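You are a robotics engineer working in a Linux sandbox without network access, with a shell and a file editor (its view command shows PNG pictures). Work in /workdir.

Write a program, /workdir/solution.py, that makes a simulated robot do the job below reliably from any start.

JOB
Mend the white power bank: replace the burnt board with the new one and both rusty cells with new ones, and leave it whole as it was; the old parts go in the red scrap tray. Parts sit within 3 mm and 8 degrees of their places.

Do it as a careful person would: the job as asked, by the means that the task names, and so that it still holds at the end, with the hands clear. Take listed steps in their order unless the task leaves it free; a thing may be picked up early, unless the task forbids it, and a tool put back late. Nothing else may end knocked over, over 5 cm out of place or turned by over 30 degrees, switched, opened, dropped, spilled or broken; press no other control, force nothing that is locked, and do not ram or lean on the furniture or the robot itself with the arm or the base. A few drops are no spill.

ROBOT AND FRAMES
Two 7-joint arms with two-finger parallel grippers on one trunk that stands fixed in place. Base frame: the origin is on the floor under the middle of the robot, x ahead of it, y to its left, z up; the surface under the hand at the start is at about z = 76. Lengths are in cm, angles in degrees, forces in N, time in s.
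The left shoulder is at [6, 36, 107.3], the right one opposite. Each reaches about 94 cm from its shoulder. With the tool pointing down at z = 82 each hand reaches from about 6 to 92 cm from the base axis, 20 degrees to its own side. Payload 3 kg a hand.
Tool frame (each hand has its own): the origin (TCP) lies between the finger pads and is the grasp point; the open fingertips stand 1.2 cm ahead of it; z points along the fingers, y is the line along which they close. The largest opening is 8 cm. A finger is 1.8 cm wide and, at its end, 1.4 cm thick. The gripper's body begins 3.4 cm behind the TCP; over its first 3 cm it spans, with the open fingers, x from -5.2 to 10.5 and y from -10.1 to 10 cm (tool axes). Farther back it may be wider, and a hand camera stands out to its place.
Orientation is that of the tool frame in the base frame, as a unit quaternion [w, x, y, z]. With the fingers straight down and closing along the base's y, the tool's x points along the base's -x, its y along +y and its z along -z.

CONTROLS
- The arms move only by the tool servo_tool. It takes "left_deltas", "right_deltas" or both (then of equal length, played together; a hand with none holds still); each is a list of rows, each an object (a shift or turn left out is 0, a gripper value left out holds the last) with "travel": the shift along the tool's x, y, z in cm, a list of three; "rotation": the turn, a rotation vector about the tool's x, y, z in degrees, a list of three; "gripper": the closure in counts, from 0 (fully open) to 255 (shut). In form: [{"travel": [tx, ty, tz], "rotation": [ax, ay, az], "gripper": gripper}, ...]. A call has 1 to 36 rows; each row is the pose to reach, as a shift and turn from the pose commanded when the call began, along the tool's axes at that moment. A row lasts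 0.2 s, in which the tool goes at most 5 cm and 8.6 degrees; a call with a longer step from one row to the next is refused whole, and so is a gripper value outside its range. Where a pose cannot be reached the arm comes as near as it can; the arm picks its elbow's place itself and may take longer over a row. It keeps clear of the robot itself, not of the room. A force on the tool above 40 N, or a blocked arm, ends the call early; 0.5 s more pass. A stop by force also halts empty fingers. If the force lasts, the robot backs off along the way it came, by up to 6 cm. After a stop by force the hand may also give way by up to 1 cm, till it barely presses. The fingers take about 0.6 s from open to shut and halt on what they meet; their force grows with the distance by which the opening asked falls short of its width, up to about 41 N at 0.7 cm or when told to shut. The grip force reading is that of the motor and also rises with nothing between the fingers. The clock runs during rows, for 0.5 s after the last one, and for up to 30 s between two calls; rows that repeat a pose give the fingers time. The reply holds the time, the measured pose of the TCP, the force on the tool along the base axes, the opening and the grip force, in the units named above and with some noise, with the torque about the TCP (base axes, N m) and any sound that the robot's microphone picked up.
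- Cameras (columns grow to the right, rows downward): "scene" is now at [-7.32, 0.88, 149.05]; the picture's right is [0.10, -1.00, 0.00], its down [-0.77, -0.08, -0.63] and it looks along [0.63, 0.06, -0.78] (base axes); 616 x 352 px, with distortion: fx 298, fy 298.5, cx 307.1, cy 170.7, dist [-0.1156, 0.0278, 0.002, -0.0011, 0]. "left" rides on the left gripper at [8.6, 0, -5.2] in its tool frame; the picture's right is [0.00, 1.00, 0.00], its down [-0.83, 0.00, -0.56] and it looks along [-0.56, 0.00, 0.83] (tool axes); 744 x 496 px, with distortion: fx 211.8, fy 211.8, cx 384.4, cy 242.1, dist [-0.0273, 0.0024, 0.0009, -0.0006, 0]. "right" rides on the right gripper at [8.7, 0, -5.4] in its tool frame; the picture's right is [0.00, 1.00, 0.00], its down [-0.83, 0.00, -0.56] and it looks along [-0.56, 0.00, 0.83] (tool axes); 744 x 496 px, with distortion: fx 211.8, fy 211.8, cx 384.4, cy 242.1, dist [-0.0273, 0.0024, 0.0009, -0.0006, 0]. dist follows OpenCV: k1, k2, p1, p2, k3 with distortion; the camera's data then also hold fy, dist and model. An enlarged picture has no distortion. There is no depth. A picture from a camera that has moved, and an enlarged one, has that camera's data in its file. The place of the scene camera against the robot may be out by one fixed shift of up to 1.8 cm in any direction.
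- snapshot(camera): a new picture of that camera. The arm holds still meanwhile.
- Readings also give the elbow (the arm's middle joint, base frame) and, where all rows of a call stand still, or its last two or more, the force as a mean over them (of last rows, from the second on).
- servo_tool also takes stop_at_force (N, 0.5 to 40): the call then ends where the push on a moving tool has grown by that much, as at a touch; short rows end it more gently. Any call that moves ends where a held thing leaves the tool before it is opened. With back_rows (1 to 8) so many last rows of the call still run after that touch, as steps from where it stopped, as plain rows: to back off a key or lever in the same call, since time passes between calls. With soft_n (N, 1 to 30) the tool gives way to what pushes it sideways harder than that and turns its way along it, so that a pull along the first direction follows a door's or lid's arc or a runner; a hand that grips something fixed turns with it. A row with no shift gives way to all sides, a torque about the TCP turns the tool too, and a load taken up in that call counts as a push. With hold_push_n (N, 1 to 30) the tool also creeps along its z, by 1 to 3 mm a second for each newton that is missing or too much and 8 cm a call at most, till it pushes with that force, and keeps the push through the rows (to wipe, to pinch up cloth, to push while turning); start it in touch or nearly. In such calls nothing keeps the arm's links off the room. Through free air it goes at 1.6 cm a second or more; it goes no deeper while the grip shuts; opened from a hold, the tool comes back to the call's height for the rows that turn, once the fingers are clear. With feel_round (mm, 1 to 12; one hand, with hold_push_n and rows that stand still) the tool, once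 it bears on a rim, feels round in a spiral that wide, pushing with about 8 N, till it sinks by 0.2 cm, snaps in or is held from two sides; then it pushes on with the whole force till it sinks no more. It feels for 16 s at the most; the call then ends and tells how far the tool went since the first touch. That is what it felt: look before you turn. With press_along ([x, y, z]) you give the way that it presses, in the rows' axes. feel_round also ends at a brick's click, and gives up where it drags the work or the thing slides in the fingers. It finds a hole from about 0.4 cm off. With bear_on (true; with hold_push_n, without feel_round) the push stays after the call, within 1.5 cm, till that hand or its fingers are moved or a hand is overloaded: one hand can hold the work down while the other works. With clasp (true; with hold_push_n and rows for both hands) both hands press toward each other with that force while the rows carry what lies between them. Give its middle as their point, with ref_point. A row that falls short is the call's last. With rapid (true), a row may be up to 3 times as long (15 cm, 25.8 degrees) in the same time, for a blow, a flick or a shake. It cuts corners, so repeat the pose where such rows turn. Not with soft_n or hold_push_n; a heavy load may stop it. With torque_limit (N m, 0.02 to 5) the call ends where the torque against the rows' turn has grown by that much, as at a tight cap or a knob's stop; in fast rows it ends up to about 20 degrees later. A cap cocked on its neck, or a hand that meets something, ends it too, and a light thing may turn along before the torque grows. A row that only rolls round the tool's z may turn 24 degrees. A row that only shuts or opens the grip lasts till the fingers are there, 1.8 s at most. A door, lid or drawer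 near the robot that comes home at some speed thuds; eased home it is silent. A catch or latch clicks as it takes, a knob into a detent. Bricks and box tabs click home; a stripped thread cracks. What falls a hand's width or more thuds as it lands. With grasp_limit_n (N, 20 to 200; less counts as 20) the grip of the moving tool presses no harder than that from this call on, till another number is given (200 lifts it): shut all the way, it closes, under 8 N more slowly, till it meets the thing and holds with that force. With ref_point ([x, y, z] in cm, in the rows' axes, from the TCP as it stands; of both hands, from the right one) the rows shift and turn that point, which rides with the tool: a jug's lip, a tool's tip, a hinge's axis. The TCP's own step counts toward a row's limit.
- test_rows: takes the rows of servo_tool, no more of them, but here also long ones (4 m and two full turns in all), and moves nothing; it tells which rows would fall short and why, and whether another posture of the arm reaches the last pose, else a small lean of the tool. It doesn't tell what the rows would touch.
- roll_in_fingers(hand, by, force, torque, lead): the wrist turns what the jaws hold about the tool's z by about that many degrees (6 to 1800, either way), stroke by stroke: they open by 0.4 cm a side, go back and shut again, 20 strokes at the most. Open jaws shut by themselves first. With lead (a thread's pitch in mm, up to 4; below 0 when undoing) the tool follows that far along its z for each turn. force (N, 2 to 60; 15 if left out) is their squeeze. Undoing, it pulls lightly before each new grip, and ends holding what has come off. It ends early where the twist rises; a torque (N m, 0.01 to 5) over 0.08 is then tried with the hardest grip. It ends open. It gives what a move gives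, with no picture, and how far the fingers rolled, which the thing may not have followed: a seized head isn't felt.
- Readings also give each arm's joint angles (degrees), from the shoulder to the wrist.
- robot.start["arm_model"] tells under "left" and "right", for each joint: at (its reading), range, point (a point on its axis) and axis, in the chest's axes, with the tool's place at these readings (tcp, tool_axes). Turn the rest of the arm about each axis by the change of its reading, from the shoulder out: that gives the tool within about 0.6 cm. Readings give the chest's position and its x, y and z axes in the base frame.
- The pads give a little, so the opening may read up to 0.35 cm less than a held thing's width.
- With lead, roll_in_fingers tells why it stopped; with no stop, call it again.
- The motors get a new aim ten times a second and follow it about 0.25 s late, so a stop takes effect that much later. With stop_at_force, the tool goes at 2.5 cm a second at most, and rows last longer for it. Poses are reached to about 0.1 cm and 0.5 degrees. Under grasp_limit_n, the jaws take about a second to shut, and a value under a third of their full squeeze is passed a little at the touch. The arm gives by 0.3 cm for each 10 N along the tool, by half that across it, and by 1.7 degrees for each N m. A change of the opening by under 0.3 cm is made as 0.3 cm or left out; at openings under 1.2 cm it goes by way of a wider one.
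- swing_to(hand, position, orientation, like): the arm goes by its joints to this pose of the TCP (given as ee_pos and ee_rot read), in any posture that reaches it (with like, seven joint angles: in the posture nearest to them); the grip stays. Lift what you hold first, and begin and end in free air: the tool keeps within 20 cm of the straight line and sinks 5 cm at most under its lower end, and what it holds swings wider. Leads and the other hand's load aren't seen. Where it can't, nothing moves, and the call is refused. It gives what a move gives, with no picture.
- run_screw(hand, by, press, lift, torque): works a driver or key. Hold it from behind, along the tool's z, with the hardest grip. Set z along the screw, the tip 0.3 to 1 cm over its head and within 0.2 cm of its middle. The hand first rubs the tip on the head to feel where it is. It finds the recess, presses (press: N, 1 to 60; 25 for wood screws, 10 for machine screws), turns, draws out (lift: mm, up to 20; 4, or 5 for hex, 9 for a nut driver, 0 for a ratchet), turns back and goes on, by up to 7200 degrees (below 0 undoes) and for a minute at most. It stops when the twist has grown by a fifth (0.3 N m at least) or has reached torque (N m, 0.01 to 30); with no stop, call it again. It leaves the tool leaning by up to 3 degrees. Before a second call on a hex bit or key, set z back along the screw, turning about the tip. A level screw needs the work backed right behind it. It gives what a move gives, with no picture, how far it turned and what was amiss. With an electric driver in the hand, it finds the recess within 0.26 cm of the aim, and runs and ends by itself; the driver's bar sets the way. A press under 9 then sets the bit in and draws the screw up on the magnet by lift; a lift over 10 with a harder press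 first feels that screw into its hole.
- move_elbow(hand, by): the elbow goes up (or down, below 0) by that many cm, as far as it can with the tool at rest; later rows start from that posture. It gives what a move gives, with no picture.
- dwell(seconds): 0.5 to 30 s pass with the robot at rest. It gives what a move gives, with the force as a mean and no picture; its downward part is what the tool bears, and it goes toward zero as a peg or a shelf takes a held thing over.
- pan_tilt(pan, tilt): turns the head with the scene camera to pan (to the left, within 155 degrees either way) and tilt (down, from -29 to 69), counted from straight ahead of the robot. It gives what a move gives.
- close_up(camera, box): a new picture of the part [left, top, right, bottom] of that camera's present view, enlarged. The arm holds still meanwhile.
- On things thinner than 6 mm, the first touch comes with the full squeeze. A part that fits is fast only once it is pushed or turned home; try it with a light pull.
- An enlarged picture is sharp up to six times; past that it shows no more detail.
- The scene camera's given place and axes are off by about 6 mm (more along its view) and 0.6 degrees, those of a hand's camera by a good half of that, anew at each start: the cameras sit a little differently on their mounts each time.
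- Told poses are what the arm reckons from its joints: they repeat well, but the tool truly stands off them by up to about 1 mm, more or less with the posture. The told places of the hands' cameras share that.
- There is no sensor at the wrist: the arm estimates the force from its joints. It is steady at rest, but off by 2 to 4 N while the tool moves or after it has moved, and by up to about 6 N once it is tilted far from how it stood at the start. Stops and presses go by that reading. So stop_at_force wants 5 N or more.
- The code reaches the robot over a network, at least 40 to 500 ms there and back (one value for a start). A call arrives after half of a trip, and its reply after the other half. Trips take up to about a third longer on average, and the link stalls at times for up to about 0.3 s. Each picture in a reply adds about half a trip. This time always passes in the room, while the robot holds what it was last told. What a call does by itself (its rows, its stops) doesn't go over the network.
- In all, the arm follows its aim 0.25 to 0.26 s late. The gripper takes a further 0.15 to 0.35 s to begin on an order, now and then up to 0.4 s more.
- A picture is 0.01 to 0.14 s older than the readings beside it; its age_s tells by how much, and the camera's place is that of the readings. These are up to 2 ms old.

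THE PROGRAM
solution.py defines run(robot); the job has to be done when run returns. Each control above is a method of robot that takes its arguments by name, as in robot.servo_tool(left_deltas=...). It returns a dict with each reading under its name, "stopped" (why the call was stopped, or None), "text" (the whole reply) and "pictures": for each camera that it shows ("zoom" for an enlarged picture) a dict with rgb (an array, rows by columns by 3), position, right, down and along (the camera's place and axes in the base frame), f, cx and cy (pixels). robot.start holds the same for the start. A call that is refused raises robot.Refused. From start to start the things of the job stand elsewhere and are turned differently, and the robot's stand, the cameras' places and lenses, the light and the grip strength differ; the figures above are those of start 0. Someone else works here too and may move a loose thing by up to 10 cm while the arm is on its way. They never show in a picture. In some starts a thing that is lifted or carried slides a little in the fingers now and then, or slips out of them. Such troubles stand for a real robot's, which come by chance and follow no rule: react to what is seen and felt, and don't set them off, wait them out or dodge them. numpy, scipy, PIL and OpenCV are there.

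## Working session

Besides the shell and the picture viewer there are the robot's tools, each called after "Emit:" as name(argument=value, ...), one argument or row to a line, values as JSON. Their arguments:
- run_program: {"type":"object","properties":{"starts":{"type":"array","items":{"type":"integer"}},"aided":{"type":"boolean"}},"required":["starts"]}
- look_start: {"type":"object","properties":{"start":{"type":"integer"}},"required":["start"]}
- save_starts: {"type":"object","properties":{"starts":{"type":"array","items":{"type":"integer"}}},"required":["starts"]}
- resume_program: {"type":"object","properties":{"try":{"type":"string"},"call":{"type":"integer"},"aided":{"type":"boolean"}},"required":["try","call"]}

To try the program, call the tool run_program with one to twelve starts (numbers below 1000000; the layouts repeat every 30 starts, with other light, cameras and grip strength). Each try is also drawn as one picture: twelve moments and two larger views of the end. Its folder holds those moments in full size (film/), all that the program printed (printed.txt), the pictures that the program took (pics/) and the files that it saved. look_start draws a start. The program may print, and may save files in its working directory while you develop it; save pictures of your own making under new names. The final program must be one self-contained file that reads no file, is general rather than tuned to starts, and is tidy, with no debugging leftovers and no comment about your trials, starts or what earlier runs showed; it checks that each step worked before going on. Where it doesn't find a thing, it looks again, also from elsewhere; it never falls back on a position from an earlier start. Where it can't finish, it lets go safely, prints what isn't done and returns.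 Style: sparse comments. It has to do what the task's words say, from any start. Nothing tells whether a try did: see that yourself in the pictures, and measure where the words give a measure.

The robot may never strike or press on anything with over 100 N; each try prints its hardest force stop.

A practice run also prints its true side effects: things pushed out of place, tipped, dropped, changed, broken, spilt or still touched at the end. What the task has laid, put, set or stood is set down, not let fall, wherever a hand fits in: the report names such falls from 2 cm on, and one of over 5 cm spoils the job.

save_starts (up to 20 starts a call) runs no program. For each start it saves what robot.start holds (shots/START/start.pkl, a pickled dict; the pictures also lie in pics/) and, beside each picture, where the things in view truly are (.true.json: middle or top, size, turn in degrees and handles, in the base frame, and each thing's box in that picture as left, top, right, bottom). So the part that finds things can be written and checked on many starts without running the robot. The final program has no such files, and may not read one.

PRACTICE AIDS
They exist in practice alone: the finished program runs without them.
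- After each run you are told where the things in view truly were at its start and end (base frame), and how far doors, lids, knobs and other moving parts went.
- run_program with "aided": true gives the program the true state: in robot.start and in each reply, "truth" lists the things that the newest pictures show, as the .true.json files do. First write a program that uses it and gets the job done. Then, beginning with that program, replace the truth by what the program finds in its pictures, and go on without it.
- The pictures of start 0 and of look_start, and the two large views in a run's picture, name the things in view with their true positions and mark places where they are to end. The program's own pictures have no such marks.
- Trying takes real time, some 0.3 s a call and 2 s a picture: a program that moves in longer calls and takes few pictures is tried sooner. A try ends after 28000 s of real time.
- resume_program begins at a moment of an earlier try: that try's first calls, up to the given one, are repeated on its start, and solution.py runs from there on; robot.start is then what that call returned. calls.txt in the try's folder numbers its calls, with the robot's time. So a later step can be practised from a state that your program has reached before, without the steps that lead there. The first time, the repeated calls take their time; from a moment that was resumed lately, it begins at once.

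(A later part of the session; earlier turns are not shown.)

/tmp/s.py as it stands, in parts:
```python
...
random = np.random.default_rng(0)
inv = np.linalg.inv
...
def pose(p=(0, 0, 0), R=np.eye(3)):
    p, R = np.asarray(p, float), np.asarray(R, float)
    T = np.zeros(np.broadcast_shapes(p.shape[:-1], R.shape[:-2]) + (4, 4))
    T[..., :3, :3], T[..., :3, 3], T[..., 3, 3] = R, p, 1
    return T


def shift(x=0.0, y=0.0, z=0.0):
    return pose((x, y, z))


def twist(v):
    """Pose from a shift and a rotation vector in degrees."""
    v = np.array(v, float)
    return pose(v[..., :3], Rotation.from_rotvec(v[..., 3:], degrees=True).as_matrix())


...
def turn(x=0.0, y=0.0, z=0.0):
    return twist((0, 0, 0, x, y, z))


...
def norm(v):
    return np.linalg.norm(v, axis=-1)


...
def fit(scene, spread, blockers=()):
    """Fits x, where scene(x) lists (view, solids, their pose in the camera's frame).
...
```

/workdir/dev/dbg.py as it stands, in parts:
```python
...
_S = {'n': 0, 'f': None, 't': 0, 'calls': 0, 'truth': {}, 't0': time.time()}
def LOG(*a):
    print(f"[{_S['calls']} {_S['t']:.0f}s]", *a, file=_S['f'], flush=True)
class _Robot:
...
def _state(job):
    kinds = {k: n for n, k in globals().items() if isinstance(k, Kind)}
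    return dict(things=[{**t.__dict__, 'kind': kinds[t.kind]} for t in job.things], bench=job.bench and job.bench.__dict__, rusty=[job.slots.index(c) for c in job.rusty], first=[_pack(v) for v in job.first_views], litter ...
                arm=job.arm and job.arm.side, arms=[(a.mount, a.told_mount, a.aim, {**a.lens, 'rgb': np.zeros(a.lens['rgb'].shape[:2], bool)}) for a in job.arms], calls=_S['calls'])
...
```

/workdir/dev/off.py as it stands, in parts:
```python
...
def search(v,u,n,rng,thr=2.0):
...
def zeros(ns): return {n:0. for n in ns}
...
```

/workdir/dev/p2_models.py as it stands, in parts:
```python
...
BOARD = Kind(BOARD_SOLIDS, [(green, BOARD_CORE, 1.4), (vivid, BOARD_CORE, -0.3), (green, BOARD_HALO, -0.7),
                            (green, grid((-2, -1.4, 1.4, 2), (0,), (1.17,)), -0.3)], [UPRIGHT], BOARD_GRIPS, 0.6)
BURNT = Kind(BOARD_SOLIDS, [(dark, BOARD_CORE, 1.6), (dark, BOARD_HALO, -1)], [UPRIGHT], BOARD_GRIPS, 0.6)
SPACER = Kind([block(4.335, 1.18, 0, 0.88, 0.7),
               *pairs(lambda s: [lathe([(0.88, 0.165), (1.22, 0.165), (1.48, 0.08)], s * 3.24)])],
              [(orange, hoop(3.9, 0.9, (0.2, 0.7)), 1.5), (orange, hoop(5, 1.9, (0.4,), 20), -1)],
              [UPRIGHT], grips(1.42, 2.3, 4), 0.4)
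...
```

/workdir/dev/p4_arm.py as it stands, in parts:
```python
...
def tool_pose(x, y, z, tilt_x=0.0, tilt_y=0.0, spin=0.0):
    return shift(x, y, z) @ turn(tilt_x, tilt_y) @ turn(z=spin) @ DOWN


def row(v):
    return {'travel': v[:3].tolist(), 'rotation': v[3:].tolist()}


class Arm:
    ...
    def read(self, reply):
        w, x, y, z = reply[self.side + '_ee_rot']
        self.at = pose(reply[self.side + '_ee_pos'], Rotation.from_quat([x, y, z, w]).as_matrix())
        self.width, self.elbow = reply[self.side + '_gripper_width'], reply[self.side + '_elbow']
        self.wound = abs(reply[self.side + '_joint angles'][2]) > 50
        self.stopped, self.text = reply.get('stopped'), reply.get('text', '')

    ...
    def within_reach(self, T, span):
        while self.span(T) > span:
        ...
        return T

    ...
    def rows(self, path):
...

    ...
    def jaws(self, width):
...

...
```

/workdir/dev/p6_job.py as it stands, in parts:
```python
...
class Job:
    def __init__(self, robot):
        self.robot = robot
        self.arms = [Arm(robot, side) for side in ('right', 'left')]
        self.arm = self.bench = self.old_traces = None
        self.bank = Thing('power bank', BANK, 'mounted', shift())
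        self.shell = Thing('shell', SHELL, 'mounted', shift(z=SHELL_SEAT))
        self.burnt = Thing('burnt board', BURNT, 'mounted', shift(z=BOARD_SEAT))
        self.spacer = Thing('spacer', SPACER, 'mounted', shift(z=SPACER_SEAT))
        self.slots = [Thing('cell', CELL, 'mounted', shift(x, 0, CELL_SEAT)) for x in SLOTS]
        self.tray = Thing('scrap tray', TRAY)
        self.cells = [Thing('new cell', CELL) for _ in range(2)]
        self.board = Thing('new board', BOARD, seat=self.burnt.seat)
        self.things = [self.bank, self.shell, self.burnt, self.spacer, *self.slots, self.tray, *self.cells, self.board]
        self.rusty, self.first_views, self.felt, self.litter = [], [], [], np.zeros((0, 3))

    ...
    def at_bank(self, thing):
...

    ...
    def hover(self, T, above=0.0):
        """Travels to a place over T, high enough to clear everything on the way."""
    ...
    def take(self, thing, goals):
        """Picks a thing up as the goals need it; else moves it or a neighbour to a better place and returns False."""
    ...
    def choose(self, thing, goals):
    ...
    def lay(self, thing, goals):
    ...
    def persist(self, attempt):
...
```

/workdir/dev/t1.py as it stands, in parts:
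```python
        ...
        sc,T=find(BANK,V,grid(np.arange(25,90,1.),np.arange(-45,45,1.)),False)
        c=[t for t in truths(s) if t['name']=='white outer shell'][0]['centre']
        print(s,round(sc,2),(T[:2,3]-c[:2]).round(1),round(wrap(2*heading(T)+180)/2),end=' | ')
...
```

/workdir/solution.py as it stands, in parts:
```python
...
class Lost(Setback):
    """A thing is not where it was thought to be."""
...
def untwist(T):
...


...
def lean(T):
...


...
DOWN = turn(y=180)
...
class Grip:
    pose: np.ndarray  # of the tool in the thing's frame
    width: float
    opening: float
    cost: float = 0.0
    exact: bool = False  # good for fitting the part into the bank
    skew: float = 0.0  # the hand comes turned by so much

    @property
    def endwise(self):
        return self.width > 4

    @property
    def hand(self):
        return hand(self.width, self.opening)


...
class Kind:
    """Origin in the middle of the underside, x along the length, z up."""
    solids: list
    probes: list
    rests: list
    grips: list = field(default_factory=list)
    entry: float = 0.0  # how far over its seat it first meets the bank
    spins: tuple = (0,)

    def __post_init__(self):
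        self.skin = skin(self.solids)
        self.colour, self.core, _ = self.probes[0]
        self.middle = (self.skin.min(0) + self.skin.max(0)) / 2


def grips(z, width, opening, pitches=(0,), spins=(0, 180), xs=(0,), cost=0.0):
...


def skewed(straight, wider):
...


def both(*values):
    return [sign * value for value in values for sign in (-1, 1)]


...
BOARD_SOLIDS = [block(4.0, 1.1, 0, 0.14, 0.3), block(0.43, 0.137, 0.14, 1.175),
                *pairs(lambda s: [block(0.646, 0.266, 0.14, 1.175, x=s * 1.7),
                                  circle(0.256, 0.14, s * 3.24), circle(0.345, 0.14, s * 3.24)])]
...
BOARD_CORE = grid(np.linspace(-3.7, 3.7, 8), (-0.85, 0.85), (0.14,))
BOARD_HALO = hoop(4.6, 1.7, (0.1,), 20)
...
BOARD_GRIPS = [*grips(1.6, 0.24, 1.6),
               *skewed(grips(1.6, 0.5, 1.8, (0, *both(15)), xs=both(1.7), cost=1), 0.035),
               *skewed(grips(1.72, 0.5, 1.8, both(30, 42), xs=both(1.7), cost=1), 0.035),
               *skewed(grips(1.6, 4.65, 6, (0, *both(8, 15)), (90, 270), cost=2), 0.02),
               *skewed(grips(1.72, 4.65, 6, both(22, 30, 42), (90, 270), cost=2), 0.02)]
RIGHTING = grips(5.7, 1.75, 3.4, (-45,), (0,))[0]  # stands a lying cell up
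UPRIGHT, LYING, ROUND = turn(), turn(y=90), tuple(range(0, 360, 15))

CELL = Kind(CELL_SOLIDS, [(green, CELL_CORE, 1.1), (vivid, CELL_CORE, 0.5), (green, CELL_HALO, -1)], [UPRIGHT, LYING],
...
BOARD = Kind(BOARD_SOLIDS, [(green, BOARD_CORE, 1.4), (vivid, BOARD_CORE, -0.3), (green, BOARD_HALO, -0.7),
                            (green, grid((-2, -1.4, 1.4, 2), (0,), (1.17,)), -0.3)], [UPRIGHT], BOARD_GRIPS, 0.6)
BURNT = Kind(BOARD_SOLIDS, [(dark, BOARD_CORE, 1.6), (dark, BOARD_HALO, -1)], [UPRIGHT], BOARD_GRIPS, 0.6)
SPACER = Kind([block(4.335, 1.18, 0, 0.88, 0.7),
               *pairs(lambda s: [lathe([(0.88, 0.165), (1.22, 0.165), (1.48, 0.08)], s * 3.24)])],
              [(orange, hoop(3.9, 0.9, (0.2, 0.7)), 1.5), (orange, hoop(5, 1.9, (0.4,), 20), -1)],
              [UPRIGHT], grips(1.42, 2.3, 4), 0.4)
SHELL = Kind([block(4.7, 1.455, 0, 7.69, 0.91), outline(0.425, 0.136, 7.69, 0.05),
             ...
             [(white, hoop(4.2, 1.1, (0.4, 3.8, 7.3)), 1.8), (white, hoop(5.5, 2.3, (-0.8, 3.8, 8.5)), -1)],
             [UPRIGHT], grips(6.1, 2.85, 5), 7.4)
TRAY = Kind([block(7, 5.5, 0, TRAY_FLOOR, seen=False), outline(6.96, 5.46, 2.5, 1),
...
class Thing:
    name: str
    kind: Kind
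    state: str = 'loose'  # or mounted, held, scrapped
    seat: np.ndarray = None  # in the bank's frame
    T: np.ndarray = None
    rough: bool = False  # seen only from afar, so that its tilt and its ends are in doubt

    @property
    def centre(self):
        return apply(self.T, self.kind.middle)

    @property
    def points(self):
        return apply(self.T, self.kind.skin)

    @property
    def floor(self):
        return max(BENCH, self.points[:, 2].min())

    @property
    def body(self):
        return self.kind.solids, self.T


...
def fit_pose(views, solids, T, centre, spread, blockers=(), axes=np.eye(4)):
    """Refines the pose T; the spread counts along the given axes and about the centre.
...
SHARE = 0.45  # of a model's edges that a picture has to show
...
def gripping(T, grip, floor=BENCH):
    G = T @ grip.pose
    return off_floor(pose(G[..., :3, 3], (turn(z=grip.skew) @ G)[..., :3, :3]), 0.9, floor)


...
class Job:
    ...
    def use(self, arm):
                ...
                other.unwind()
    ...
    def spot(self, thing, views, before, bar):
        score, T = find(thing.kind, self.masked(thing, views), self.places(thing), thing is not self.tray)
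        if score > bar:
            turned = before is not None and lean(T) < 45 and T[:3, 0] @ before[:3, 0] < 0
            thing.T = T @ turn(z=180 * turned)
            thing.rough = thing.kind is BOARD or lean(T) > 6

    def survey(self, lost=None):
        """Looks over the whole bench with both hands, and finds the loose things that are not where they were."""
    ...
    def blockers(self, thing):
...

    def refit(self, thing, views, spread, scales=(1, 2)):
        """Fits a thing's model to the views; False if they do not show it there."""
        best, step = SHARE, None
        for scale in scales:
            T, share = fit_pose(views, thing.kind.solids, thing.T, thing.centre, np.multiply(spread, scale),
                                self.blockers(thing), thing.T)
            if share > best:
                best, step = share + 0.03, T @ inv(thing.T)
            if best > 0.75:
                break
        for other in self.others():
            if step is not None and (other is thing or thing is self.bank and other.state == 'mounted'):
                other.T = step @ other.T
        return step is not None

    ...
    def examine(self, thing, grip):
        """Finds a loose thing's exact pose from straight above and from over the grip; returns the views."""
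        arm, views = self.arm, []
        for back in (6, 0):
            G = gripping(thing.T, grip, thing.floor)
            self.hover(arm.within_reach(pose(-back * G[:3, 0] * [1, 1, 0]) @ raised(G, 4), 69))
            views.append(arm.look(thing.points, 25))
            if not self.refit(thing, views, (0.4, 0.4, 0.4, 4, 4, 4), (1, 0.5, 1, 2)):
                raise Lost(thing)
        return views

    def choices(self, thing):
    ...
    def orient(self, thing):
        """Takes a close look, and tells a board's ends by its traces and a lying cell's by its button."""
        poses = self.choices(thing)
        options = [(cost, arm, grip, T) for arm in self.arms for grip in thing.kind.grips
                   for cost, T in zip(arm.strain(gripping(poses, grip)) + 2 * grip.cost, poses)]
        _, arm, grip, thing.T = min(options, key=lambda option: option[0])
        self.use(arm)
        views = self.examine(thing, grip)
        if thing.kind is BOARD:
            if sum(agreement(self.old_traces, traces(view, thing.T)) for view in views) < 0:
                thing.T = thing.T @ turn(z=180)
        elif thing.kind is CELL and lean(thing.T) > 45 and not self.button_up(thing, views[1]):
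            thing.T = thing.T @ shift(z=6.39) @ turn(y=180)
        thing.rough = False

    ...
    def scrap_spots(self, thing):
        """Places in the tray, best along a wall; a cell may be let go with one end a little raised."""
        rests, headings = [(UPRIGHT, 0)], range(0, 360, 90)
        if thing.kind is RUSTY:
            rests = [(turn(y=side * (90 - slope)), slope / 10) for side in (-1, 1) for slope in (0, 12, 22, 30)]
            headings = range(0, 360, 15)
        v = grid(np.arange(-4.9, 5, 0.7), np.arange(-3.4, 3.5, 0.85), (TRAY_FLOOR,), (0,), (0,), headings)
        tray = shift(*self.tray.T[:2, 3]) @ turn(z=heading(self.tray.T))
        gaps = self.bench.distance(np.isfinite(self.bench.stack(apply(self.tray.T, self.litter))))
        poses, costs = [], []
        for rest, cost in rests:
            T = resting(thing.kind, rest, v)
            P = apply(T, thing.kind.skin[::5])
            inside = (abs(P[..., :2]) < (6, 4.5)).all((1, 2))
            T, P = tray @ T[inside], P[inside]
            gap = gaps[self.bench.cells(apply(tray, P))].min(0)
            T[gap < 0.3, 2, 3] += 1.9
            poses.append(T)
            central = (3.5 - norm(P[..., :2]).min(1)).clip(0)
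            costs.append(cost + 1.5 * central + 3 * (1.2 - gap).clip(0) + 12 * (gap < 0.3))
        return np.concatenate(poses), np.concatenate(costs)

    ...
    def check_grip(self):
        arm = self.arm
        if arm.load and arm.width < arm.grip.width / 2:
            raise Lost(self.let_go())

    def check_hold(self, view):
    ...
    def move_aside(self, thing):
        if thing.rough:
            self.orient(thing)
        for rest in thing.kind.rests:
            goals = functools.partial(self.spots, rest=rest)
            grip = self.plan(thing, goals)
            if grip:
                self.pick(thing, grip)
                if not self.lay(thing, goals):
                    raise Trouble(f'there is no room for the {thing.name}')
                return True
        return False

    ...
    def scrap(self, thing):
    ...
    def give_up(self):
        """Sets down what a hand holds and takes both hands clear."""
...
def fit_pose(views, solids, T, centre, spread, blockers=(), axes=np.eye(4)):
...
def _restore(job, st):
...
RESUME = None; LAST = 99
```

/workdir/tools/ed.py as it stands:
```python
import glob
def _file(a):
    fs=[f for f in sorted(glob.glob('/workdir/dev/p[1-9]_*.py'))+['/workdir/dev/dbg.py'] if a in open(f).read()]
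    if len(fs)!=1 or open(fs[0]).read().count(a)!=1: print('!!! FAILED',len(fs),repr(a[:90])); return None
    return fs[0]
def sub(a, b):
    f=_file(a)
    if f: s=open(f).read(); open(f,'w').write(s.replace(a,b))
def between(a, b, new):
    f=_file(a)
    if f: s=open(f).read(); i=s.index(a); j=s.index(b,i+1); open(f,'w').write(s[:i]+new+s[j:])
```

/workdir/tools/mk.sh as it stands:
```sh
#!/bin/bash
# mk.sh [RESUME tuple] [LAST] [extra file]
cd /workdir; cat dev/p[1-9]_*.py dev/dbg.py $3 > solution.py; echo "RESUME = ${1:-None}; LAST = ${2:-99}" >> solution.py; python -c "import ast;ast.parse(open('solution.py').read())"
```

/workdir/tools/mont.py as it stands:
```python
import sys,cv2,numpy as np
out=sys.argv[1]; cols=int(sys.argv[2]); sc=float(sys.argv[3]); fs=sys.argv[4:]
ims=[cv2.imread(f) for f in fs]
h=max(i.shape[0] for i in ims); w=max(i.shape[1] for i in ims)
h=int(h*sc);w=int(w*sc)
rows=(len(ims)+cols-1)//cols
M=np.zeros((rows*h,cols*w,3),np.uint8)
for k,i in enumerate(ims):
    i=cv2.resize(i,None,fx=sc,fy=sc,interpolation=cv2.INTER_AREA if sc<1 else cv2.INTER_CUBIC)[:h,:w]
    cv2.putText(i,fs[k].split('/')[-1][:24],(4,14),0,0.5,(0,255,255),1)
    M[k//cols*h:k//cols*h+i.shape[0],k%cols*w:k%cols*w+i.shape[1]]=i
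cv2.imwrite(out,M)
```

```bash
cd /workdir && cat > dev/land.py <<'E'

_D = dict(armed=False, rng=None)
_servo = Arm.servo
def _drop_servo(self, rows, **options):
    if _D['armed'] and self.load and not options and len(rows) > 2 and norm((self.aim[:3, :3] @ rows[-1]['travel'])[:2]) > 6:
        _D['armed'] = False
        k = _D['rng'].integers(0, len(rows) - 2)
        g = int(255 * (1 - min(8, self.width + 0.5) / 8))
        LOG('  DROP', self.load.name, 'row', k, 'of', len(rows), 'near', (self.aim @ twist(np.r_[rows[k + 1]['travel'], rows[k + 1]['rotation']]) @ self.hold)[:3, 3])
        _servo(self, rows[:max(k - 1, 0)] + [{**r, 'gripper': g} for r in rows[max(k - 1, 0):]])
        _servo(self, [{**row(np.zeros(6)), 'gripper': 255}] * 2)
        self.stopped = 'dropped'
        return
    _servo(self, rows, **options)
Arm.servo = _drop_servo
TRUE = {'shell': 'white outer shell', 'burnt board': 'burnt board', 'spacer': 'orange cell spacer', 'new board': 'new board'}
def run(robot):
    _S['f'] = open('log.txt', 'w'); job = Job(_Robot(robot))
    _D['rng'] = np.random.default_rng(int(job.arms[0].lens['rgb'].sum()))
    job.persist(job.prepare); n = 20
    for thing in (job.shell, job.burnt, job.spacer, job.board):
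        if thing is job.burnt: job.persist(job.study_board)
        for trial in range(4):
            try:
                job.persist(lambda: job.take(thing, job.spots))
                arm = job.arm; _D['armed'] = True
                goal = job.choose(thing, job.scrap_spots if thing is job.burnt and not trial else job.spots)
                if trial or thing is job.board: goal = pose(job.bank.T[:3, 3] + (-3, 0, 10), goal[:3, :3])
                try: job.hover(goal @ inv(arm.hold), 3)
                except Lost: pass
                if arm.load: _D['armed'] = False; job.lay(thing, job.spots); continue
                arm.jaws(8); job.hover(arm.within_reach(tool_pose(*thing.T[:2, 3] - (5, 0), 104), 66)); job.robot.dwell(seconds=1)
                job.robot.snapshot(camera=arm.side)
                t = next((t for t in _S['truth'] if t['name'] == TRUE[thing.name]), None)
                LOG('LANDED', thing.name, t and (t['centre'], t['yaw'], t['tilt']))
                if t is None: break
                thing.T = shift(*t['centre']) @ turn(z=t['yaw']) @ turn(x=t['tilt']) @ pose(-thing.kind.middle)
                if t['tilt'] > 20 or job.at_bank(thing):
                    n += 1; pickle.dump(_state(job), open(f'state{n}.pkl', 'wb')); LOG('SAVED', n, thing.name); break
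            except Exception as e:
                LOG('EXC', repr(e)); break
    LOG('END')
E
tools/mk.sh None 99 dev/land.py
```

```text
(no output)
```

Emit:
run_program(
  starts=[181,186,193,200],
  aided=true,
)

```text
start 181: the program ran to its end; ended at 356 s after 193 calls; force stops 0; side effects: pb burnt was dropped, not set down; picture: runs/036_start181/film.png
truly, at the start (base frame, cm): green cell middle [37.0, -19.6, 79.2], turned -151.0 degrees; green cell middle [60.7, -10.5, 79.2], turned 21.0 degrees; new board middle [45.2, -22.9, 77.5], turned -137.0 degrees; white outer shell middle [50.0, 6.0, 83.5], turned -90.0 degrees; burnt board middle [50.0, 6.0, 86.4], turned -90.0 degrees; scrap top [50.0, 24.5, 76.4], turned -90.0 degrees; alcohol dish middle [69.0, -18.0, 84.4], slid to -0.0 (shut 0.0, open 0.7); alcohol dispenser middle [69.0, -18.0, 79.7], turned 90.0 degrees; glue tin lid middle [69.0, -8.0, 77.7], turned 90.0 degrees; tin of ultraviolet glue middle [69.0, -8.0, 77.0], turned 90.0 degrees; tool pot middle [69.5, 1.2, 80.9], turned 90.0 degrees; new parts stand middle [47.4, -14.5, 76.7], turned -91.0 degrees; screen cleaner spray trigger middle [83.6, 2.5, 94.0], turned to -0.0 degrees (shut 0.0, open 20.0); glue brush middle [77.0, -12.1, 76.6], turned 96.0 degrees; screen cleaner spray middle [80.5, 2.5, 87.2], turned -180.0 degrees; blue bench vice middle [50.9, 6.0, 78.0], turned -90.0 degrees
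truly, at the end (base frame, cm): green cell middle [37.0, -19.6, 79.2], turned -151.0 degrees; green cell middle [50.0, 7.0, 82.0], turned -90.0 degrees; green cell middle [60.7, -10.5, 79.2], turned 21.0 degrees; green cell middle [50.0, 2.8, 82.0], turned -90.0 degrees; orange cell spacer middle [53.2, 33.6, 78.4], turned -90.0 degrees; new board middle [48.1, -5.6, 76.7], turned -168.0 degrees; white outer shell middle [41.5, 6.0, 79.8], turned -90.0 degrees; burnt board middle [53.7, 16.2, 76.6], turned 1.0 degrees; rusty cell middle [50.0, 9.1, 82.0], turned -90.0 degrees; rusty cell middle [50.0, 4.9, 82.0], turned -90.0 degrees; scrap top [50.0, 24.5, 76.4], turned -90.0 degrees; blue bench vice middle [50.9, 6.0, 78.0], turned -90.0 degrees; red scrap tray middle [50.0, 24.5, 77.2], turned -90.0 degrees; new parts stand middle [47.4, -14.5, 76.7], turned -91.0 degrees; tool pot middle [69.5, 1.2, 80.9], turned 90.0 degrees; cell charger key middle [70.2, 9.7, 78.6], slid to -0.0 (shut 0.0, open 0.2)
truly, parts that move: alcohol dish slides from 0 (shut) to 7 (open) mm: -0 at the start, -0 to -0 on the way, -0 at the end; screen cleaner spray trigger turns from 0 (shut) to 20 (open) degrees: -0 at the start, -0 to -0 on the way, -0 at the end; ultraviolet lamp box key slides from 0 (shut) to 2 (open) mm: -0 at the start, -0 to -0 on the way, -0 at the end; warming plate dial turns from -90 (shut) to 90 (open) degrees: -90 at the start, -90 to -90 on the way, -90 at the end; ultraviolet box lid turns from 0 (shut) to 100 (open) degrees: -0 at the start, -0 to -0 on the way, -0 at the end; cell charger key slides from 0 (shut) to 2 (open) mm: -0 at the start, -0 to -0 on the way, -0 at the end; warming plate key slides from 0 (shut) to 2 (open) mm: -0 at the start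, -0 to -0 on the way, -0 at the end

start 186: the program ran to its end; ended at 361 s after 198 calls; force stops 0; side effects: pb burnt was dropped, not set down; picture: runs/036_start186/film.png
truly, at the start (base frame, cm): green cell middle [46.9, -12.7, 79.2], turned 64.0 degrees; green cell middle [72.5, 0.9, 79.2], turned -143.0 degrees; new board middle [70.0, -14.9, 76.6], turned -178.0 degrees; white outer shell middle [60.0, -4.0, 83.5], turned -90.0 degrees; burnt board middle [60.0, -4.0, 86.4], turned -90.0 degrees; scrap top [60.0, 14.5, 76.4], turned -90.0 degrees; alcohol dish middle [79.0, -28.0, 84.4], slid to -0.0 (shut 0.0, open 0.7); new parts stand middle [59.6, -22.5, 76.7], turned -90.0 degrees; alcohol dispenser middle [79.0, -28.0, 79.7], turned 90.0 degrees; glue tin lid middle [79.0, -18.0, 77.7], turned 90.0 degrees; tin of ultraviolet glue middle [79.0, -18.0, 77.0], turned 90.0 degrees; tool pot middle [79.5, -8.8, 80.9], turned 90.0 degrees; red scrap tray middle [60.0, 14.5, 77.2], turned -90.0 degrees; blue bench vice middle [60.9, -4.0, 78.0], turned -90.0 degrees; screen cleaner spray trigger middle [93.6, -7.5, 94.0], turned to -0.0 degrees (shut 0.0, open 20.0); screen cleaner spray middle [90.5, -7.5, 87.2], turned -180.0 degrees
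truly, at the end (base frame, cm): green cell middle [46.9, -12.7, 79.2], turned 64.0 degrees; green cell middle [60.0, -2.9, 82.0], turned -90.0 degrees; green cell middle [72.5, 0.9, 79.2], turned -143.0 degrees; green cell middle [60.0, -7.1, 82.0], turned -90.0 degrees; orange cell spacer middle [57.3, 6.5, 78.8], turned -89.0 degrees; new board middle [68.7, -12.8, 76.6], turned -124.0 degrees; white outer shell middle [16.5, -13.9, 6.0], turned -104.0 degrees; burnt board middle [54.1, 3.4, 76.6], turned -117.0 degrees; rusty cell middle [60.0, -0.8, 82.0], turned -90.0 degrees; rusty cell middle [60.0, -5.0, 82.0], turned -90.0 degrees; scrap top [60.0, 14.5, 76.4], turned -90.0 degrees; blue bench vice middle [60.9, -4.0, 78.0], turned -90.0 degrees; red scrap tray middle [60.0, 14.5, 77.2], turned -90.0 degrees; new parts stand middle [59.6, -22.5, 76.7], turned -90.0 degrees; tool pot middle [79.5, -8.8, 80.9], turned 90.0 degrees; cell charger key middle [80.2, -0.3, 78.6], slid to -0.0 (shut 0.0, open 0.2)
truly, parts that move: alcohol dish slides from 0 (shut) to 7 (open) mm: -0 at the start, -0 to -0 on the way, -0 at the end; screen cleaner spray trigger turns from 0 (shut) to 20 (open) degrees: -0 at the start, -0 to -0 on the way, -0 at the end; cell charger key slides from 0 (shut) to 2 (open) mm: -0 at the start, -0 to -0 on the way, -0 at the end; warming plate dial turns from -90 (shut) to 90 (open) degrees: -90 at the start, -90 to -90 on the way, -90 at the end; warming plate key slides from 0 (shut) to 2 (open) mm: -0 at the start, -0 to -0 on the way, -0 at the end; ultraviolet lamp box key slides from 0 (shut) to 2 (open) mm: -0 at the start, -0 to -0 on the way, -0 at the end

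start 193: the program crashed; ended at 214 s after 110 calls; force stops 0; side effects: none; picture: runs/036_start193/film.png
truly, at the start (base frame, cm): green cell middle [42.1, -5.9, 79.2], turned -66.0 degrees; green cell middle [65.9, 0.9, 79.2], turned -166.0 degrees; new board middle [45.1, -16.1, 76.6], turned -89.0 degrees; white outer shell middle [55.0, -4.0, 83.5], turned -90.0 degrees; burnt board middle [55.0, -4.0, 86.4], turned -90.0 degrees; scrap top [55.0, 14.5, 76.4], turned -90.0 degrees; alcohol dish middle [74.0, -28.0, 84.4], slid to -0.0 (shut 0.0, open 0.7); red scrap tray middle [55.0, 14.5, 77.2], turned -90.0 degrees; new parts stand middle [54.6, -22.5, 76.7], turned -90.0 degrees; alcohol dispenser middle [74.0, -28.0, 79.7], turned 90.0 degrees; glue tin lid middle [74.0, -18.0, 77.7], turned 90.0 degrees; tool pot middle [74.5, -8.8, 80.9], turned 90.0 degrees; tin of ultraviolet glue middle [74.0, -18.0, 77.0], turned 90.0 degrees; blue bench vice middle [55.9, -4.0, 78.0], turned -90.0 degrees; warming plate dial middle [73.0, 20.8, 79.1], turned to -90.0 degrees (shut -90.0, open 90.0); warming plate key middle [73.6, 15.2, 79.3], slid to -0.0 (shut 0.0, open 0.2)
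truly, at the end (base frame, cm): green cell middle [42.1, -5.9, 79.2], turned -66.0 degrees; green cell middle [55.0, -3.1, 82.1], turned -90.0 degrees; green cell middle [65.9, 0.9, 79.2], turned -166.0 degrees; orange cell spacer middle [55.0, -4.3, 85.7], turned -90.0 degrees; new board middle [45.1, -16.1, 76.6], turned -89.0 degrees; white outer shell middle [54.9, -7.3, 86.2], turned -85.0 degrees; burnt board middle [55.0, -4.3, 86.5], turned -90.0 degrees; rusty cell middle [55.0, -1.0, 82.1], turned -90.0 degrees; rusty cell middle [55.0, -5.2, 82.1], turned -90.0 degrees; scrap top [55.0, 14.5, 76.4], turned -90.0 degrees; blue bench vice middle [55.9, -4.0, 78.0], turned -90.0 degrees; tool pot middle [74.5, -8.8, 80.9], turned 90.0 degrees; cell charger key middle [75.2, -0.3, 78.6], slid to -0.0 (shut 0.0, open 0.2); glue tin lid middle [74.0, -18.0, 77.7], turned 90.0 degrees; tin of ultraviolet glue middle [74.0, -18.0, 77.0], turned 90.0 degrees; new parts stand middle [54.6, -22.5, 76.7], turned -90.0 degrees
truly, parts that move: alcohol dish slides from 0 (shut) to 7 (open) mm: -0 at the start, -0 to -0 on the way, -0 at the end; warming plate dial turns from -90 (shut) to 90 (open) degrees: -90 at the start, -90 to -90 on the way, -90 at the end; warming plate key slides from 0 (shut) to 2 (open) mm: -0 at the start, -0 to -0 on the way, -0 at the end; screen cleaner spray trigger turns from 0 (shut) to 20 (open) degrees: -0 at the start, -0 to -0 on the way, -0 at the end; ultraviolet lamp box key slides from 0 (shut) to 2 (open) mm: -0 at the start, -0 to -0 on the way, -0 at the end; cell charger key slides from 0 (shut) to 2 (open) mm: -0 at the start, -0 to -0 on the way, -0 at the end; ultraviolet box lid turns from 0 (shut) to 100 (open) degrees: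 -0 at the start, -0 to -0 on the way, -0 at the end
Traceback (most recent call last):
  File "solution.py", line 1802, in run
    if thing is job.burnt: job.persist(job.study_board)
                           ~~~~~~~~~~~^^^^^^^^^^^^^^^^^
  File "solution.py", line 1530, in persist
    raise Trouble('the step went wrong again and again')
<run_path>.Trouble: the step went wrong again and again

start 200: the program ran to its end; ended at 561 s after 259 calls; force stops 0; side effects: none; picture: runs/036_start200/film.png
truly, at the start (base frame, cm): green cell middle [49.8, -27.2, 79.2], turned -166.0 degrees; green cell middle [59.9, -19.2, 79.2], turned -161.0 degrees; new board middle [40.7, -12.5, 76.8], turned 150.0 degrees; white outer shell middle [50.0, 1.0, 83.5], turned -90.0 degrees; burnt board middle [50.0, 1.0, 86.4], turned -90.0 degrees; scrap top [50.0, 19.5, 76.4], turned -90.0 degrees; new parts stand middle [49.2, -16.1, 76.7], turned -83.0 degrees; alcohol dish middle [69.0, -23.0, 84.4], slid to -0.0 (shut 0.0, open 0.7); alcohol dispenser middle [69.0, -23.0, 79.7], turned 90.0 degrees; blue bench vice middle [50.9, 1.0, 78.0], turned -90.0 degrees; glue tin lid middle [69.0, -13.0, 77.7], turned 90.0 degrees; tool pot middle [69.5, -3.8, 80.9], turned 90.0 degrees; tin of ultraviolet glue middle [69.0, -13.0, 77.0], turned 90.0 degrees; warming plate dial middle [68.0, 25.8, 79.1], turned to -90.0 degrees (shut -90.0, open 90.0); warming plate key middle [68.6, 20.2, 79.3], slid to -0.0 (shut 0.0, open 0.2); red scrap tray middle [50.0, 19.5, 77.2], turned -90.0 degrees
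truly, at the end (base frame, cm): green cell middle [49.8, -27.2, 79.2], turned -166.0 degrees; green cell middle [50.0, 2.1, 82.0], turned -90.0 degrees; green cell middle [59.9, -19.2, 79.2], turned -161.0 degrees; green cell middle [50.0, -2.1, 82.0], turned -90.0 degrees; orange cell spacer middle [54.3, 9.4, 76.7], turned -25.0 degrees; new board middle [51.6, 13.5, 78.4], turned -136.0 degrees; white outer shell middle [38.0, -15.0, 79.8], turned -90.0 degrees; burnt board middle [63.9, 12.6, 76.6], turned -165.0 degrees; rusty cell middle [50.0, 4.2, 82.0], turned -90.0 degrees; rusty cell middle [50.0, 0.0, 82.0], turned -90.0 degrees; scrap top [50.0, 19.5, 76.4], turned -90.0 degrees; blue bench vice middle [50.9, 1.0, 78.0], turned -90.0 degrees; new parts stand middle [49.2, -16.1, 76.7], turned -83.0 degrees; red scrap tray middle [50.0, 19.5, 77.2], turned -90.0 degrees; tool pot middle [69.5, -3.8, 80.9], turned 90.0 degrees; cell charger key middle [70.2, 4.7, 78.6], slid to -0.0 (shut 0.0, open 0.2)
truly, parts that move: alcohol dish slides from 0 (shut) to 7 (open) mm: -0 at the start, -0 to -0 on the way, -0 at the end; warming plate dial turns from -90 (shut) to 90 (open) degrees: -90 at the start, -90 to -90 on the way, -90 at the end; warming plate key slides from 0 (shut) to 2 (open) mm: -0 at the start, -0 to -0 on the way, -0 at the end; screen cleaner spray trigger turns from 0 (shut) to 20 (open) degrees: -0 at the start, -0 to -0 on the way, -0 at the end; cell charger key slides from 0 (shut) to 2 (open) mm: -0 at the start, -0 to -0 on the way, -0 at the end; ultraviolet lamp box key slides from 0 (shut) to 2 (open) mm: -0 at the start, -0 to -0 on the way, -0 at the end; ultraviolet box lid turns from 0 (shut) to 100 (open) degrees: -0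 at the start, -0 to -0 on the way, -0 at the end
```

```bash
cd /workdir; for d in runs/036_*; do echo $d; grep -E "DROP|LANDED|SAVED|EXC" $d/log.txt | sed -E 's/ +/ /g' | cut -c1-110 | awk '/DROP/{printf "%s | ", $0; next}{print}'; done
```

```text
runs/036_start181
[54 108s] DROP shell row 3 of 6 near [36.03 6.06 90.15] | [62 120s] LANDED shell ([37.3, 6.1, 79.8], -90.0, 0)
[74 138s] DROP shell row 0 of 5 near [43.78 6.08 90.15] | [82 151s] LANDED shell ([41.5, 6.0, 79.8], -90.0, 0)
[82 151s] EXC Trouble('there is no way to take the shell')
[94 182s] DROP burnt board row 2 of 14 near [50. 12.96 89.58] | [101 194s] LANDED burnt board ([53.1, 14.5, 76.6], -5.0, 0)
[116 221s] DROP burnt board row 4 of 11 near [49.08 8.95 89.59] | [125 238s] LANDED burnt board ([53.7, 16.2, 76.6], 1.0, 128)
[125 238s] SAVED 21 burnt board
[135 252s] DROP spacer row 7 of 11 near [54.04 42.05 88.39] | [143 266s] LANDED spacer ([53.2, 33.6, 78.4], -90.0, 23)
[143 266s] SAVED 22 spacer
[163 305s] DROP new board row 5 of 9 near [47.04 6.05 88.97] | [172 321s] LANDED new board ([46.9, -2.8, 76.6], -175.0, 0)
[185 341s] DROP new board row 2 of 9 near [47.01 2.22 88.71] | [193 356s] LANDED new board ([48.1, -5.6, 76.7], -168.0, 146)
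[193 356s] SAVED 23 new board
runs/036_start186
[56 111s] DROP shell row 2 of 9 near [ 53.12 -18.91 90.15] | [64 124s] LANDED shell ([16.5, -13.9, 6.0], -104.0, 90)
[64 124s] SAVED 21 shell
[76 154s] DROP burnt board row 11 of 14 near [59.97 12.43 89.56] | [83 165s] LANDED burnt board ([59.9, 11.3, 77.0], -173.0, 0)
[95 184s] DROP burnt board row 7 of 13 near [57.37 -1.47 89.55] | [103 198s] LANDED burnt board ([57.4, 0.7, 80.0], -115.0, 12)
[141 272s] DROP burnt board row 7 of 11 near [56.97 -4.04 89.3 ] | [149 286s] LANDED burnt board ([54.1, 3.4, 76.6], -117.0, 0)
[159 299s] DROP spacer row 3 of 11 near [54.41 15.98 88.33] | [167 313s] LANDED spacer ([57.3, 6.5, 78.8], -89.0, 29)
[167 313s] SAVED 22 spacer
[190 347s] DROP new board row 6 of 14 near [61.33 -7.63 88.73] | [198 361s] LANDED new board ([68.7, -12.8, 76.6], -124.0, 180)
[198 361s] SAVED 23 new board
runs/036_start193
[56 123s] DROP shell row 0 of 11 near [ 54.14 -11.98 90.14] | [64 138s] LANDED shell ([54.9, -7.3, 86.2], -85.0, 43)
[64 138s] SAVED 21 shell
runs/036_start200
[54 124s] DROP shell row 2 of 6 near [36.04 2.98 90.12] | [62 139s] LANDED shell ([39.3, -0.3, 79.8], -85.0, 0)
[66 146s] EXC error("OpenCV(4.12.0) /io/opencv/modules/imgproc/src/templmatch.cpp:1168: error: (-215:Assertion
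[79 184s] DROP burnt board row 1 of 14 near [50. 5.15 89.56] | [86 197s] LANDED burnt board ([50.0, 2.3, 86.8], -82.0, 6)
[86 197s] SAVED 21 burnt board
[96 215s] DROP spacer row 2 of 11 near [51.83 16.96 90.62] | [104 231s] LANDED spacer ([54.3, 9.4, 76.7], -25.0, 152)
[104 231s] SAVED 22 spacer
[124 276s] DROP new board row 5 of 17 near [43.68 -6.21 90.61] | [132 293s] LANDED new board ([42.9, -8.1, 76.6], -168.0, 0)
[144 318s] DROP new board row 7 of 10 near [47.06 0.98 90.62] | [152 332s] LANDED new board ([42.4, 3.2, 76.6], -97.0, 0)
[251 543s] DROP new board row 5 of 11 near [48.61 9.01 88.83] | [259 560s] LANDED new board ([51.6, 13.5, 78.4], -136.0, 144)
[259 560s] SAVED 23 new board
```

```bash
cd /workdir && python - <<'E'
import re,glob,numpy as np,collections
S=collections.defaultdict(list)
for f in glob.glob('runs/02[2-8]_*/log.txt')+glob.glob('runs/03[45]_*/log.txt'):
    L=open(f).read().split('\n'); last=None
    for l in L:
        m=re.search(r'\[(\d+) \d+s\] +fit(\d+) (BOARD|SPACER|BURNT) v2 sp\S+ share (\S+)',l)
        if m:
            key=(f,m[1])
            if last==key: S[m[3]][-1]=max(S[m[3]][-1],(float(m[4]),f.split('/')[1],m[2]))
            else: S[m[3]].append((float(m[4]),f.split('/')[1],m[2]))
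            last=key
for k,v in S.items():
    v.sort(); print(k,len(v),np.percentile([a for a,_,_ in v],[0,5,25,50,95]).round(2),v[:6])
E
for r in 181 186 200; do tail -1 runs/036_start$r/calls.txt | cut -c1-100; done
```

```text
SPACER 59 [0.07 0.64 0.91 0.92 0.95] [(0.07, '026_start102', '065'), (0.12, '035_start1058', '074'), (0.24, '026_start104', '067'), (0.68, '022_start31', '068'), (0.77, '022_start48', '071'), (0.84, '023_start61', '062')]
BOARD 142 [0.22 0.71 0.77 0.8  0.85] [(0.22, '027_start129', '093'), (0.47, '022_start34', '078'), (0.56, '022_start31', '083'), (0.6, '022_start46', '100'), (0.67, '027_start116', '096'), (0.69, '027_start116', '089')]
193 356.2 s snapshot
198 361.1 s snapshot
259 560.4 s snapshot
```

```bash
cd /workdir && grep -h -B6 -A6 "fit074" runs/035_start1058/log.txt | cut -c1-170; python tools/mont.py pics/m.png 3 0.55 runs/022_start34/fit078.jpg runs/022_start31/fit083.jpg runs/022_start46/fit100.jpg runs/027_start116/fit096.jpg runs/027_start116/fit089.jpg runs/035_start1058/fit074.jpg
```

```text
[254 420s] STEP 10 putting the spacer back  (real 787s)
[258 425s]   plan spacer right (array([-0.  , -1.42,  0.  ,  0.  ]), 2.3, 0.0) [39.61 21.5  77.52  1.02  1.58 72.64]
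[261 431s]     fit070 SPACER v1 sp0.40 share 0.91 d [ 0.39  0.21 -0.02 -0.38  0.53  0.13] at [39.48 21.95 76.06] h72.8 l1.4
[263 434s]     fit071 SPACER v2 sp0.40 share 0.12 d [ 0.01  0.03  0.02 -0.82  0.55  0.04] at [39.47 21.96 76.08] h72.8 l0.8
[263 434s]     fit072 SPACER v2 sp0.20 share 0.10 d [ 0.01  0.03  0.02 -0.23  0.45  0.03] at [39.46 21.96 76.08] h72.8 l1.3
[263 434s]     fit073 SPACER v2 sp0.40 share 0.11 d [ 0.01  0.03  0.02 -0.5   0.61  0.03] at [39.46 21.96 76.08] h72.8 l1.1
[263 434s]     fit074 SPACER v2 sp0.80 share 0.12 d [ 0.03  0.03  0.05 -0.23  1.03  0.03] at [39.46 21.97 76.11] h72.8 l1.6
[263 434s]   LOST spacer in examine line 1154
[263 434s]   RECOVER spacer loose
[292 468s]   overviews 3
[292 468s]     likeness SHELL [1.21]
[292 468s]     likeness TRAY [1.22]
[292 468s]     likeness BOARD [1.16]
```

View /workdir/pics/m.png

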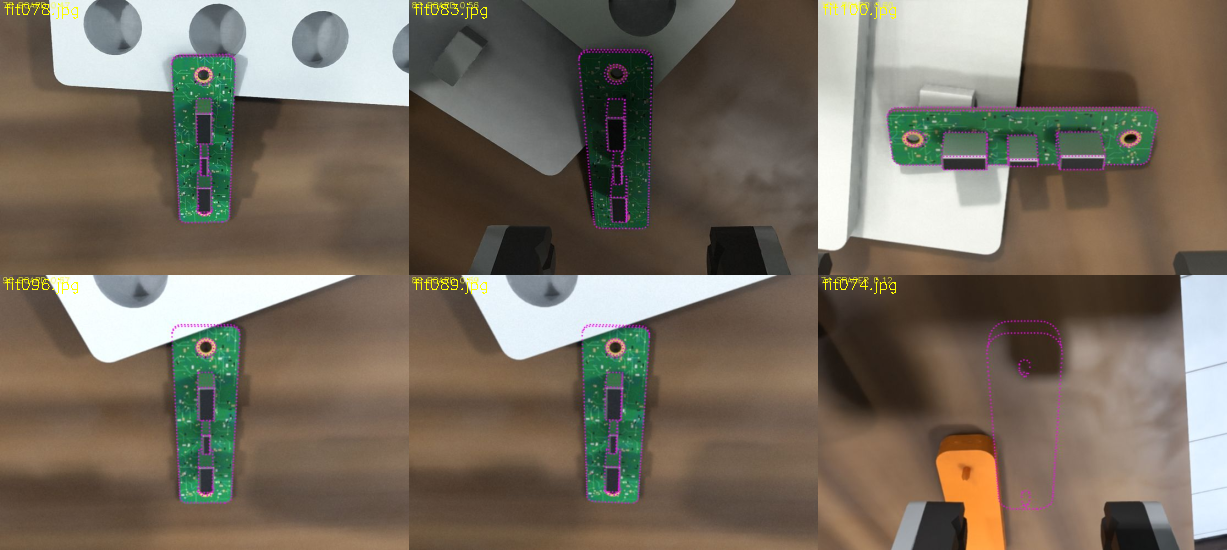

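```bash
cd /workdir && python - <<'E'
exec(open('tools/ed.py').read())
sub('''    skew: float = 0.0  # the hand comes turned by so much
''','''    skew: float = 0.0  # the hand comes turned by so much
    roll: float = 0.0  # or leaning toward one finger
''')
sub('''    spins: tuple = (0,)

''','''    spins: tuple = (0,)
    rolls: tuple = (0,)  # how it may lie after a fall, turned about its length

''')
sub('''def both(*values):
''','''def overturned(upright, *angles):
    return [Grip(turn(x=-angle) @ grip.pose, grip.width, grip.opening, grip.cost)
            for grip in upright for angle in angles]


def on_edge(y, z, width, opening, xs):
    """Grips by the faces, for a flat thing that stands or leans on a long edge."""
    return [Grip(shift(x, side * y, z) @ turn(x=-90 * side) @ turn(z=spin) @ DOWN, width, opening, abs(roll) / 20,
                 roll=roll) for x in xs for side in both(1) for spin in (0, 180) for roll in (0, *both(20, 36))]


def both(*values):
''')
sub('''               *skewed(grips(1.72, 4.65, 6, both(22, 30, 42), (90, 270), cost=2), 0.02)]
''','''               *skewed(grips(1.72, 4.65, 6, both(22, 30, 42), (90, 270), cost=2), 0.02),
               *overturned(grips(0.2, 2.15, 3.4, (0, *both(50)), xs=(0, *both(2.8))), 180),
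               *on_edge(1, 0.07, 0.11, 2.2, both(3.5))]
SPACER_GRIPS = [*grips(1.42, 2.3, 4), *skewed(grips(1.42, 2.3, 3.6, (0, *both(25)), xs=both(2.2), cost=2), 0.035),
                *overturned(grips(0.6, 2.4, 3.8, (0, *both(50)), xs=(0, *both(2.8))), *both(152)),
                *on_edge(0.6, 0.44, 0.83, 2.4, (0,))]
''')
sub('''UPRIGHT, LYING, ROUND = turn(), turn(y=90), tuple(range(0, 360, 15))
''','''UPRIGHT, LYING, ROUND, FLAT = turn(), turn(y=90), tuple(range(0, 360, 15)), (0, 180, *both(160, 60, 120))
TOPPLING = [turn(x=a) for a in both(62)] + [turn(y=a) for a in both(78)]  # from these a flat thing tips face up
''')
sub('''(1.17,)), -0.3)], [UPRIGHT], BOARD_GRIPS, 0.6)
BURNT = Kind(BOARD_SOLIDS, [(dark, BOARD_CORE, 1.6), (dark, BOARD_HALO, -1)], [UPRIGHT], BOARD_GRIPS, 0.6)
''','''(1.17,)), -0.3)],
             [UPRIGHT], BOARD_GRIPS, 0.6, rolls=FLAT)
BURNT = Kind(BOARD_SOLIDS, [(dark, BOARD_CORE, 1.6), (dark, BOARD_HALO, -1)], [UPRIGHT], BOARD_GRIPS, 0.6, rolls=FLAT)
''')
sub('''              [UPRIGHT], grips(1.42, 2.3, 4), 0.4)''','''              [UPRIGHT], SPACER_GRIPS, 0.4, rolls=FLAT)''')
sub('''[UPRIGHT], grips(6.1, 2.85, 5), 7.4)''','''[UPRIGHT], grips(6.1, 2.85, 5) + grips(8, 2.85, 5, cost=5), 7.4)''')
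sub('''    rough: bool = False  # seen only from afar, so that its tilt and its ends are in doubt
''','''    rough: bool = False  # seen only from afar, so that its tilt and its ends are in doubt
    fallen: bool = False

    def rolled(self, angle):
        pivot = pose(self.kind.core.mean(0))
        return self.T @ pivot @ turn(x=angle) @ inv(pivot)
''')
sub('''    G = T @ grip.pose
    return off_floor''','''    G = T @ grip.pose @ turn(x=grip.roll)
    return off_floor''')
sub('''            thing.rough = thing.kind is BOARD or lean(T) > 6
''','''            thing.rough = thing.fallen or thing.kind is BOARD or lean(T) > 6
''')
between('''    def refit(self, thing, views, spread, scales=(1, 2)):''','''            if share > best:
''','''    def refit(self, thing, views, spread, scales=(1, 2), rolls=(0,)):
        """Fits a thing's model to the views; False if they do not show it there."""
        best, step = SHARE, None
        for roll, scale in itertools.product(rolls, scales):
            T, share = fit_pose(views, thing.kind.solids, thing.rolled(roll), thing.centre, np.multiply(spread, scale),
                                self.blockers(thing), thing.T)
''')
sub('''            if not self.refit(thing, views, (0.4, 0.4, 0.4, 4, 4, 4), (1, 0.5, 1, 2)):
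                raise Lost(thing)
        return views
''','''            rolls = thing.kind.rolls if thing.fallen and thing.rough and not back else (0,)
            found = self.refit(thing, views, (0.4, 0.4, 0.4, 4, 4, 4), (1, 0.5, 1, 2), rolls)
        if not found:
            raise Lost(thing)
        return views
''')
sub('''        if thing.kind is BOARD:
            if sum(''','''        if thing.kind is BOARD and lean(thing.T) < 60:
            if self.old_traces is None:
                return
            if sum(''')
sub('''        if arm.load and arm.width < arm.grip.width / 2:
            raise Lost''','''        if arm.load and arm.width < arm.grip.width / 2:
            arm.load.fallen = True
            raise Lost''')
sub('''        for rest in thing.kind.rests:
            goals = functools.partial(self.spots, rest=rest)
''','''        rests = thing.kind.rests
        if thing.kind.rolls is FLAT and lean(thing.T) > 60:
            rests = [*TOPPLING, turn(x=untwist(upright(thing.T, (0, 0, 0)))[3])]
        for rest in rests:
            goals = functools.partial(self.spots, rest=rest)
''')
sub('''turn(x=untwist(upright(thing.T, (0, 0, 0)))[3])]''','''turn(x=np.degrees(np.arctan2(*thing.T[2, 1:3])))]''')
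sub('''        rests, headings = [(UPRIGHT, 0)], range(0, 360, 90)
''','''        rests, headings = [(turn(x=roll), 0) for roll in (0, 180, *both(90))], range(0, 360, 90)
''')
E
cat > dev/redo.py <<'E'

def run(robot):
    _S['f'] = open('log.txt', 'w'); r = _Robot(robot)
    r.start = {**robot.start, 'pictures': {s: robot.snapshot(camera=s)['pictures'][s] for s in ('left', 'right')}}
    job = Job(r); _restore(job, pickle.load(open(f'/workdir/runs/{RESUME[0]}/state{RESUME[1]:02d}.pkl', 'rb')))
    for name in RESUME[2].split():
        thing = getattr(job, name); LOG('STEP 1', name); first = [name != 'shell']
        thing.fallen = True
        def attempt():
            if first.pop() if first else 0:
                thing.T = upright(thing.T, thing.kind.middle); job.survey(thing)
            if thing is job.burnt: return job.scrap(thing)
            return job.take(thing, job.seats) and job.lay(thing, job.spots)
        try: job.persist(attempt); LOG('DONE', name)
        except Exception: LOG('Trouble:', traceback.format_exc()[-600:]); job.give_up()
    job.use(None); LOG('END')
E
tools/mk.sh "('036_start200',23,'spacer board burnt')" 99 dev/redo.py; python -c "
exec(open('solution.py').read()); print(len(BOARD.grips),len(SPACER.grips))"
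```

```text
266 118
```

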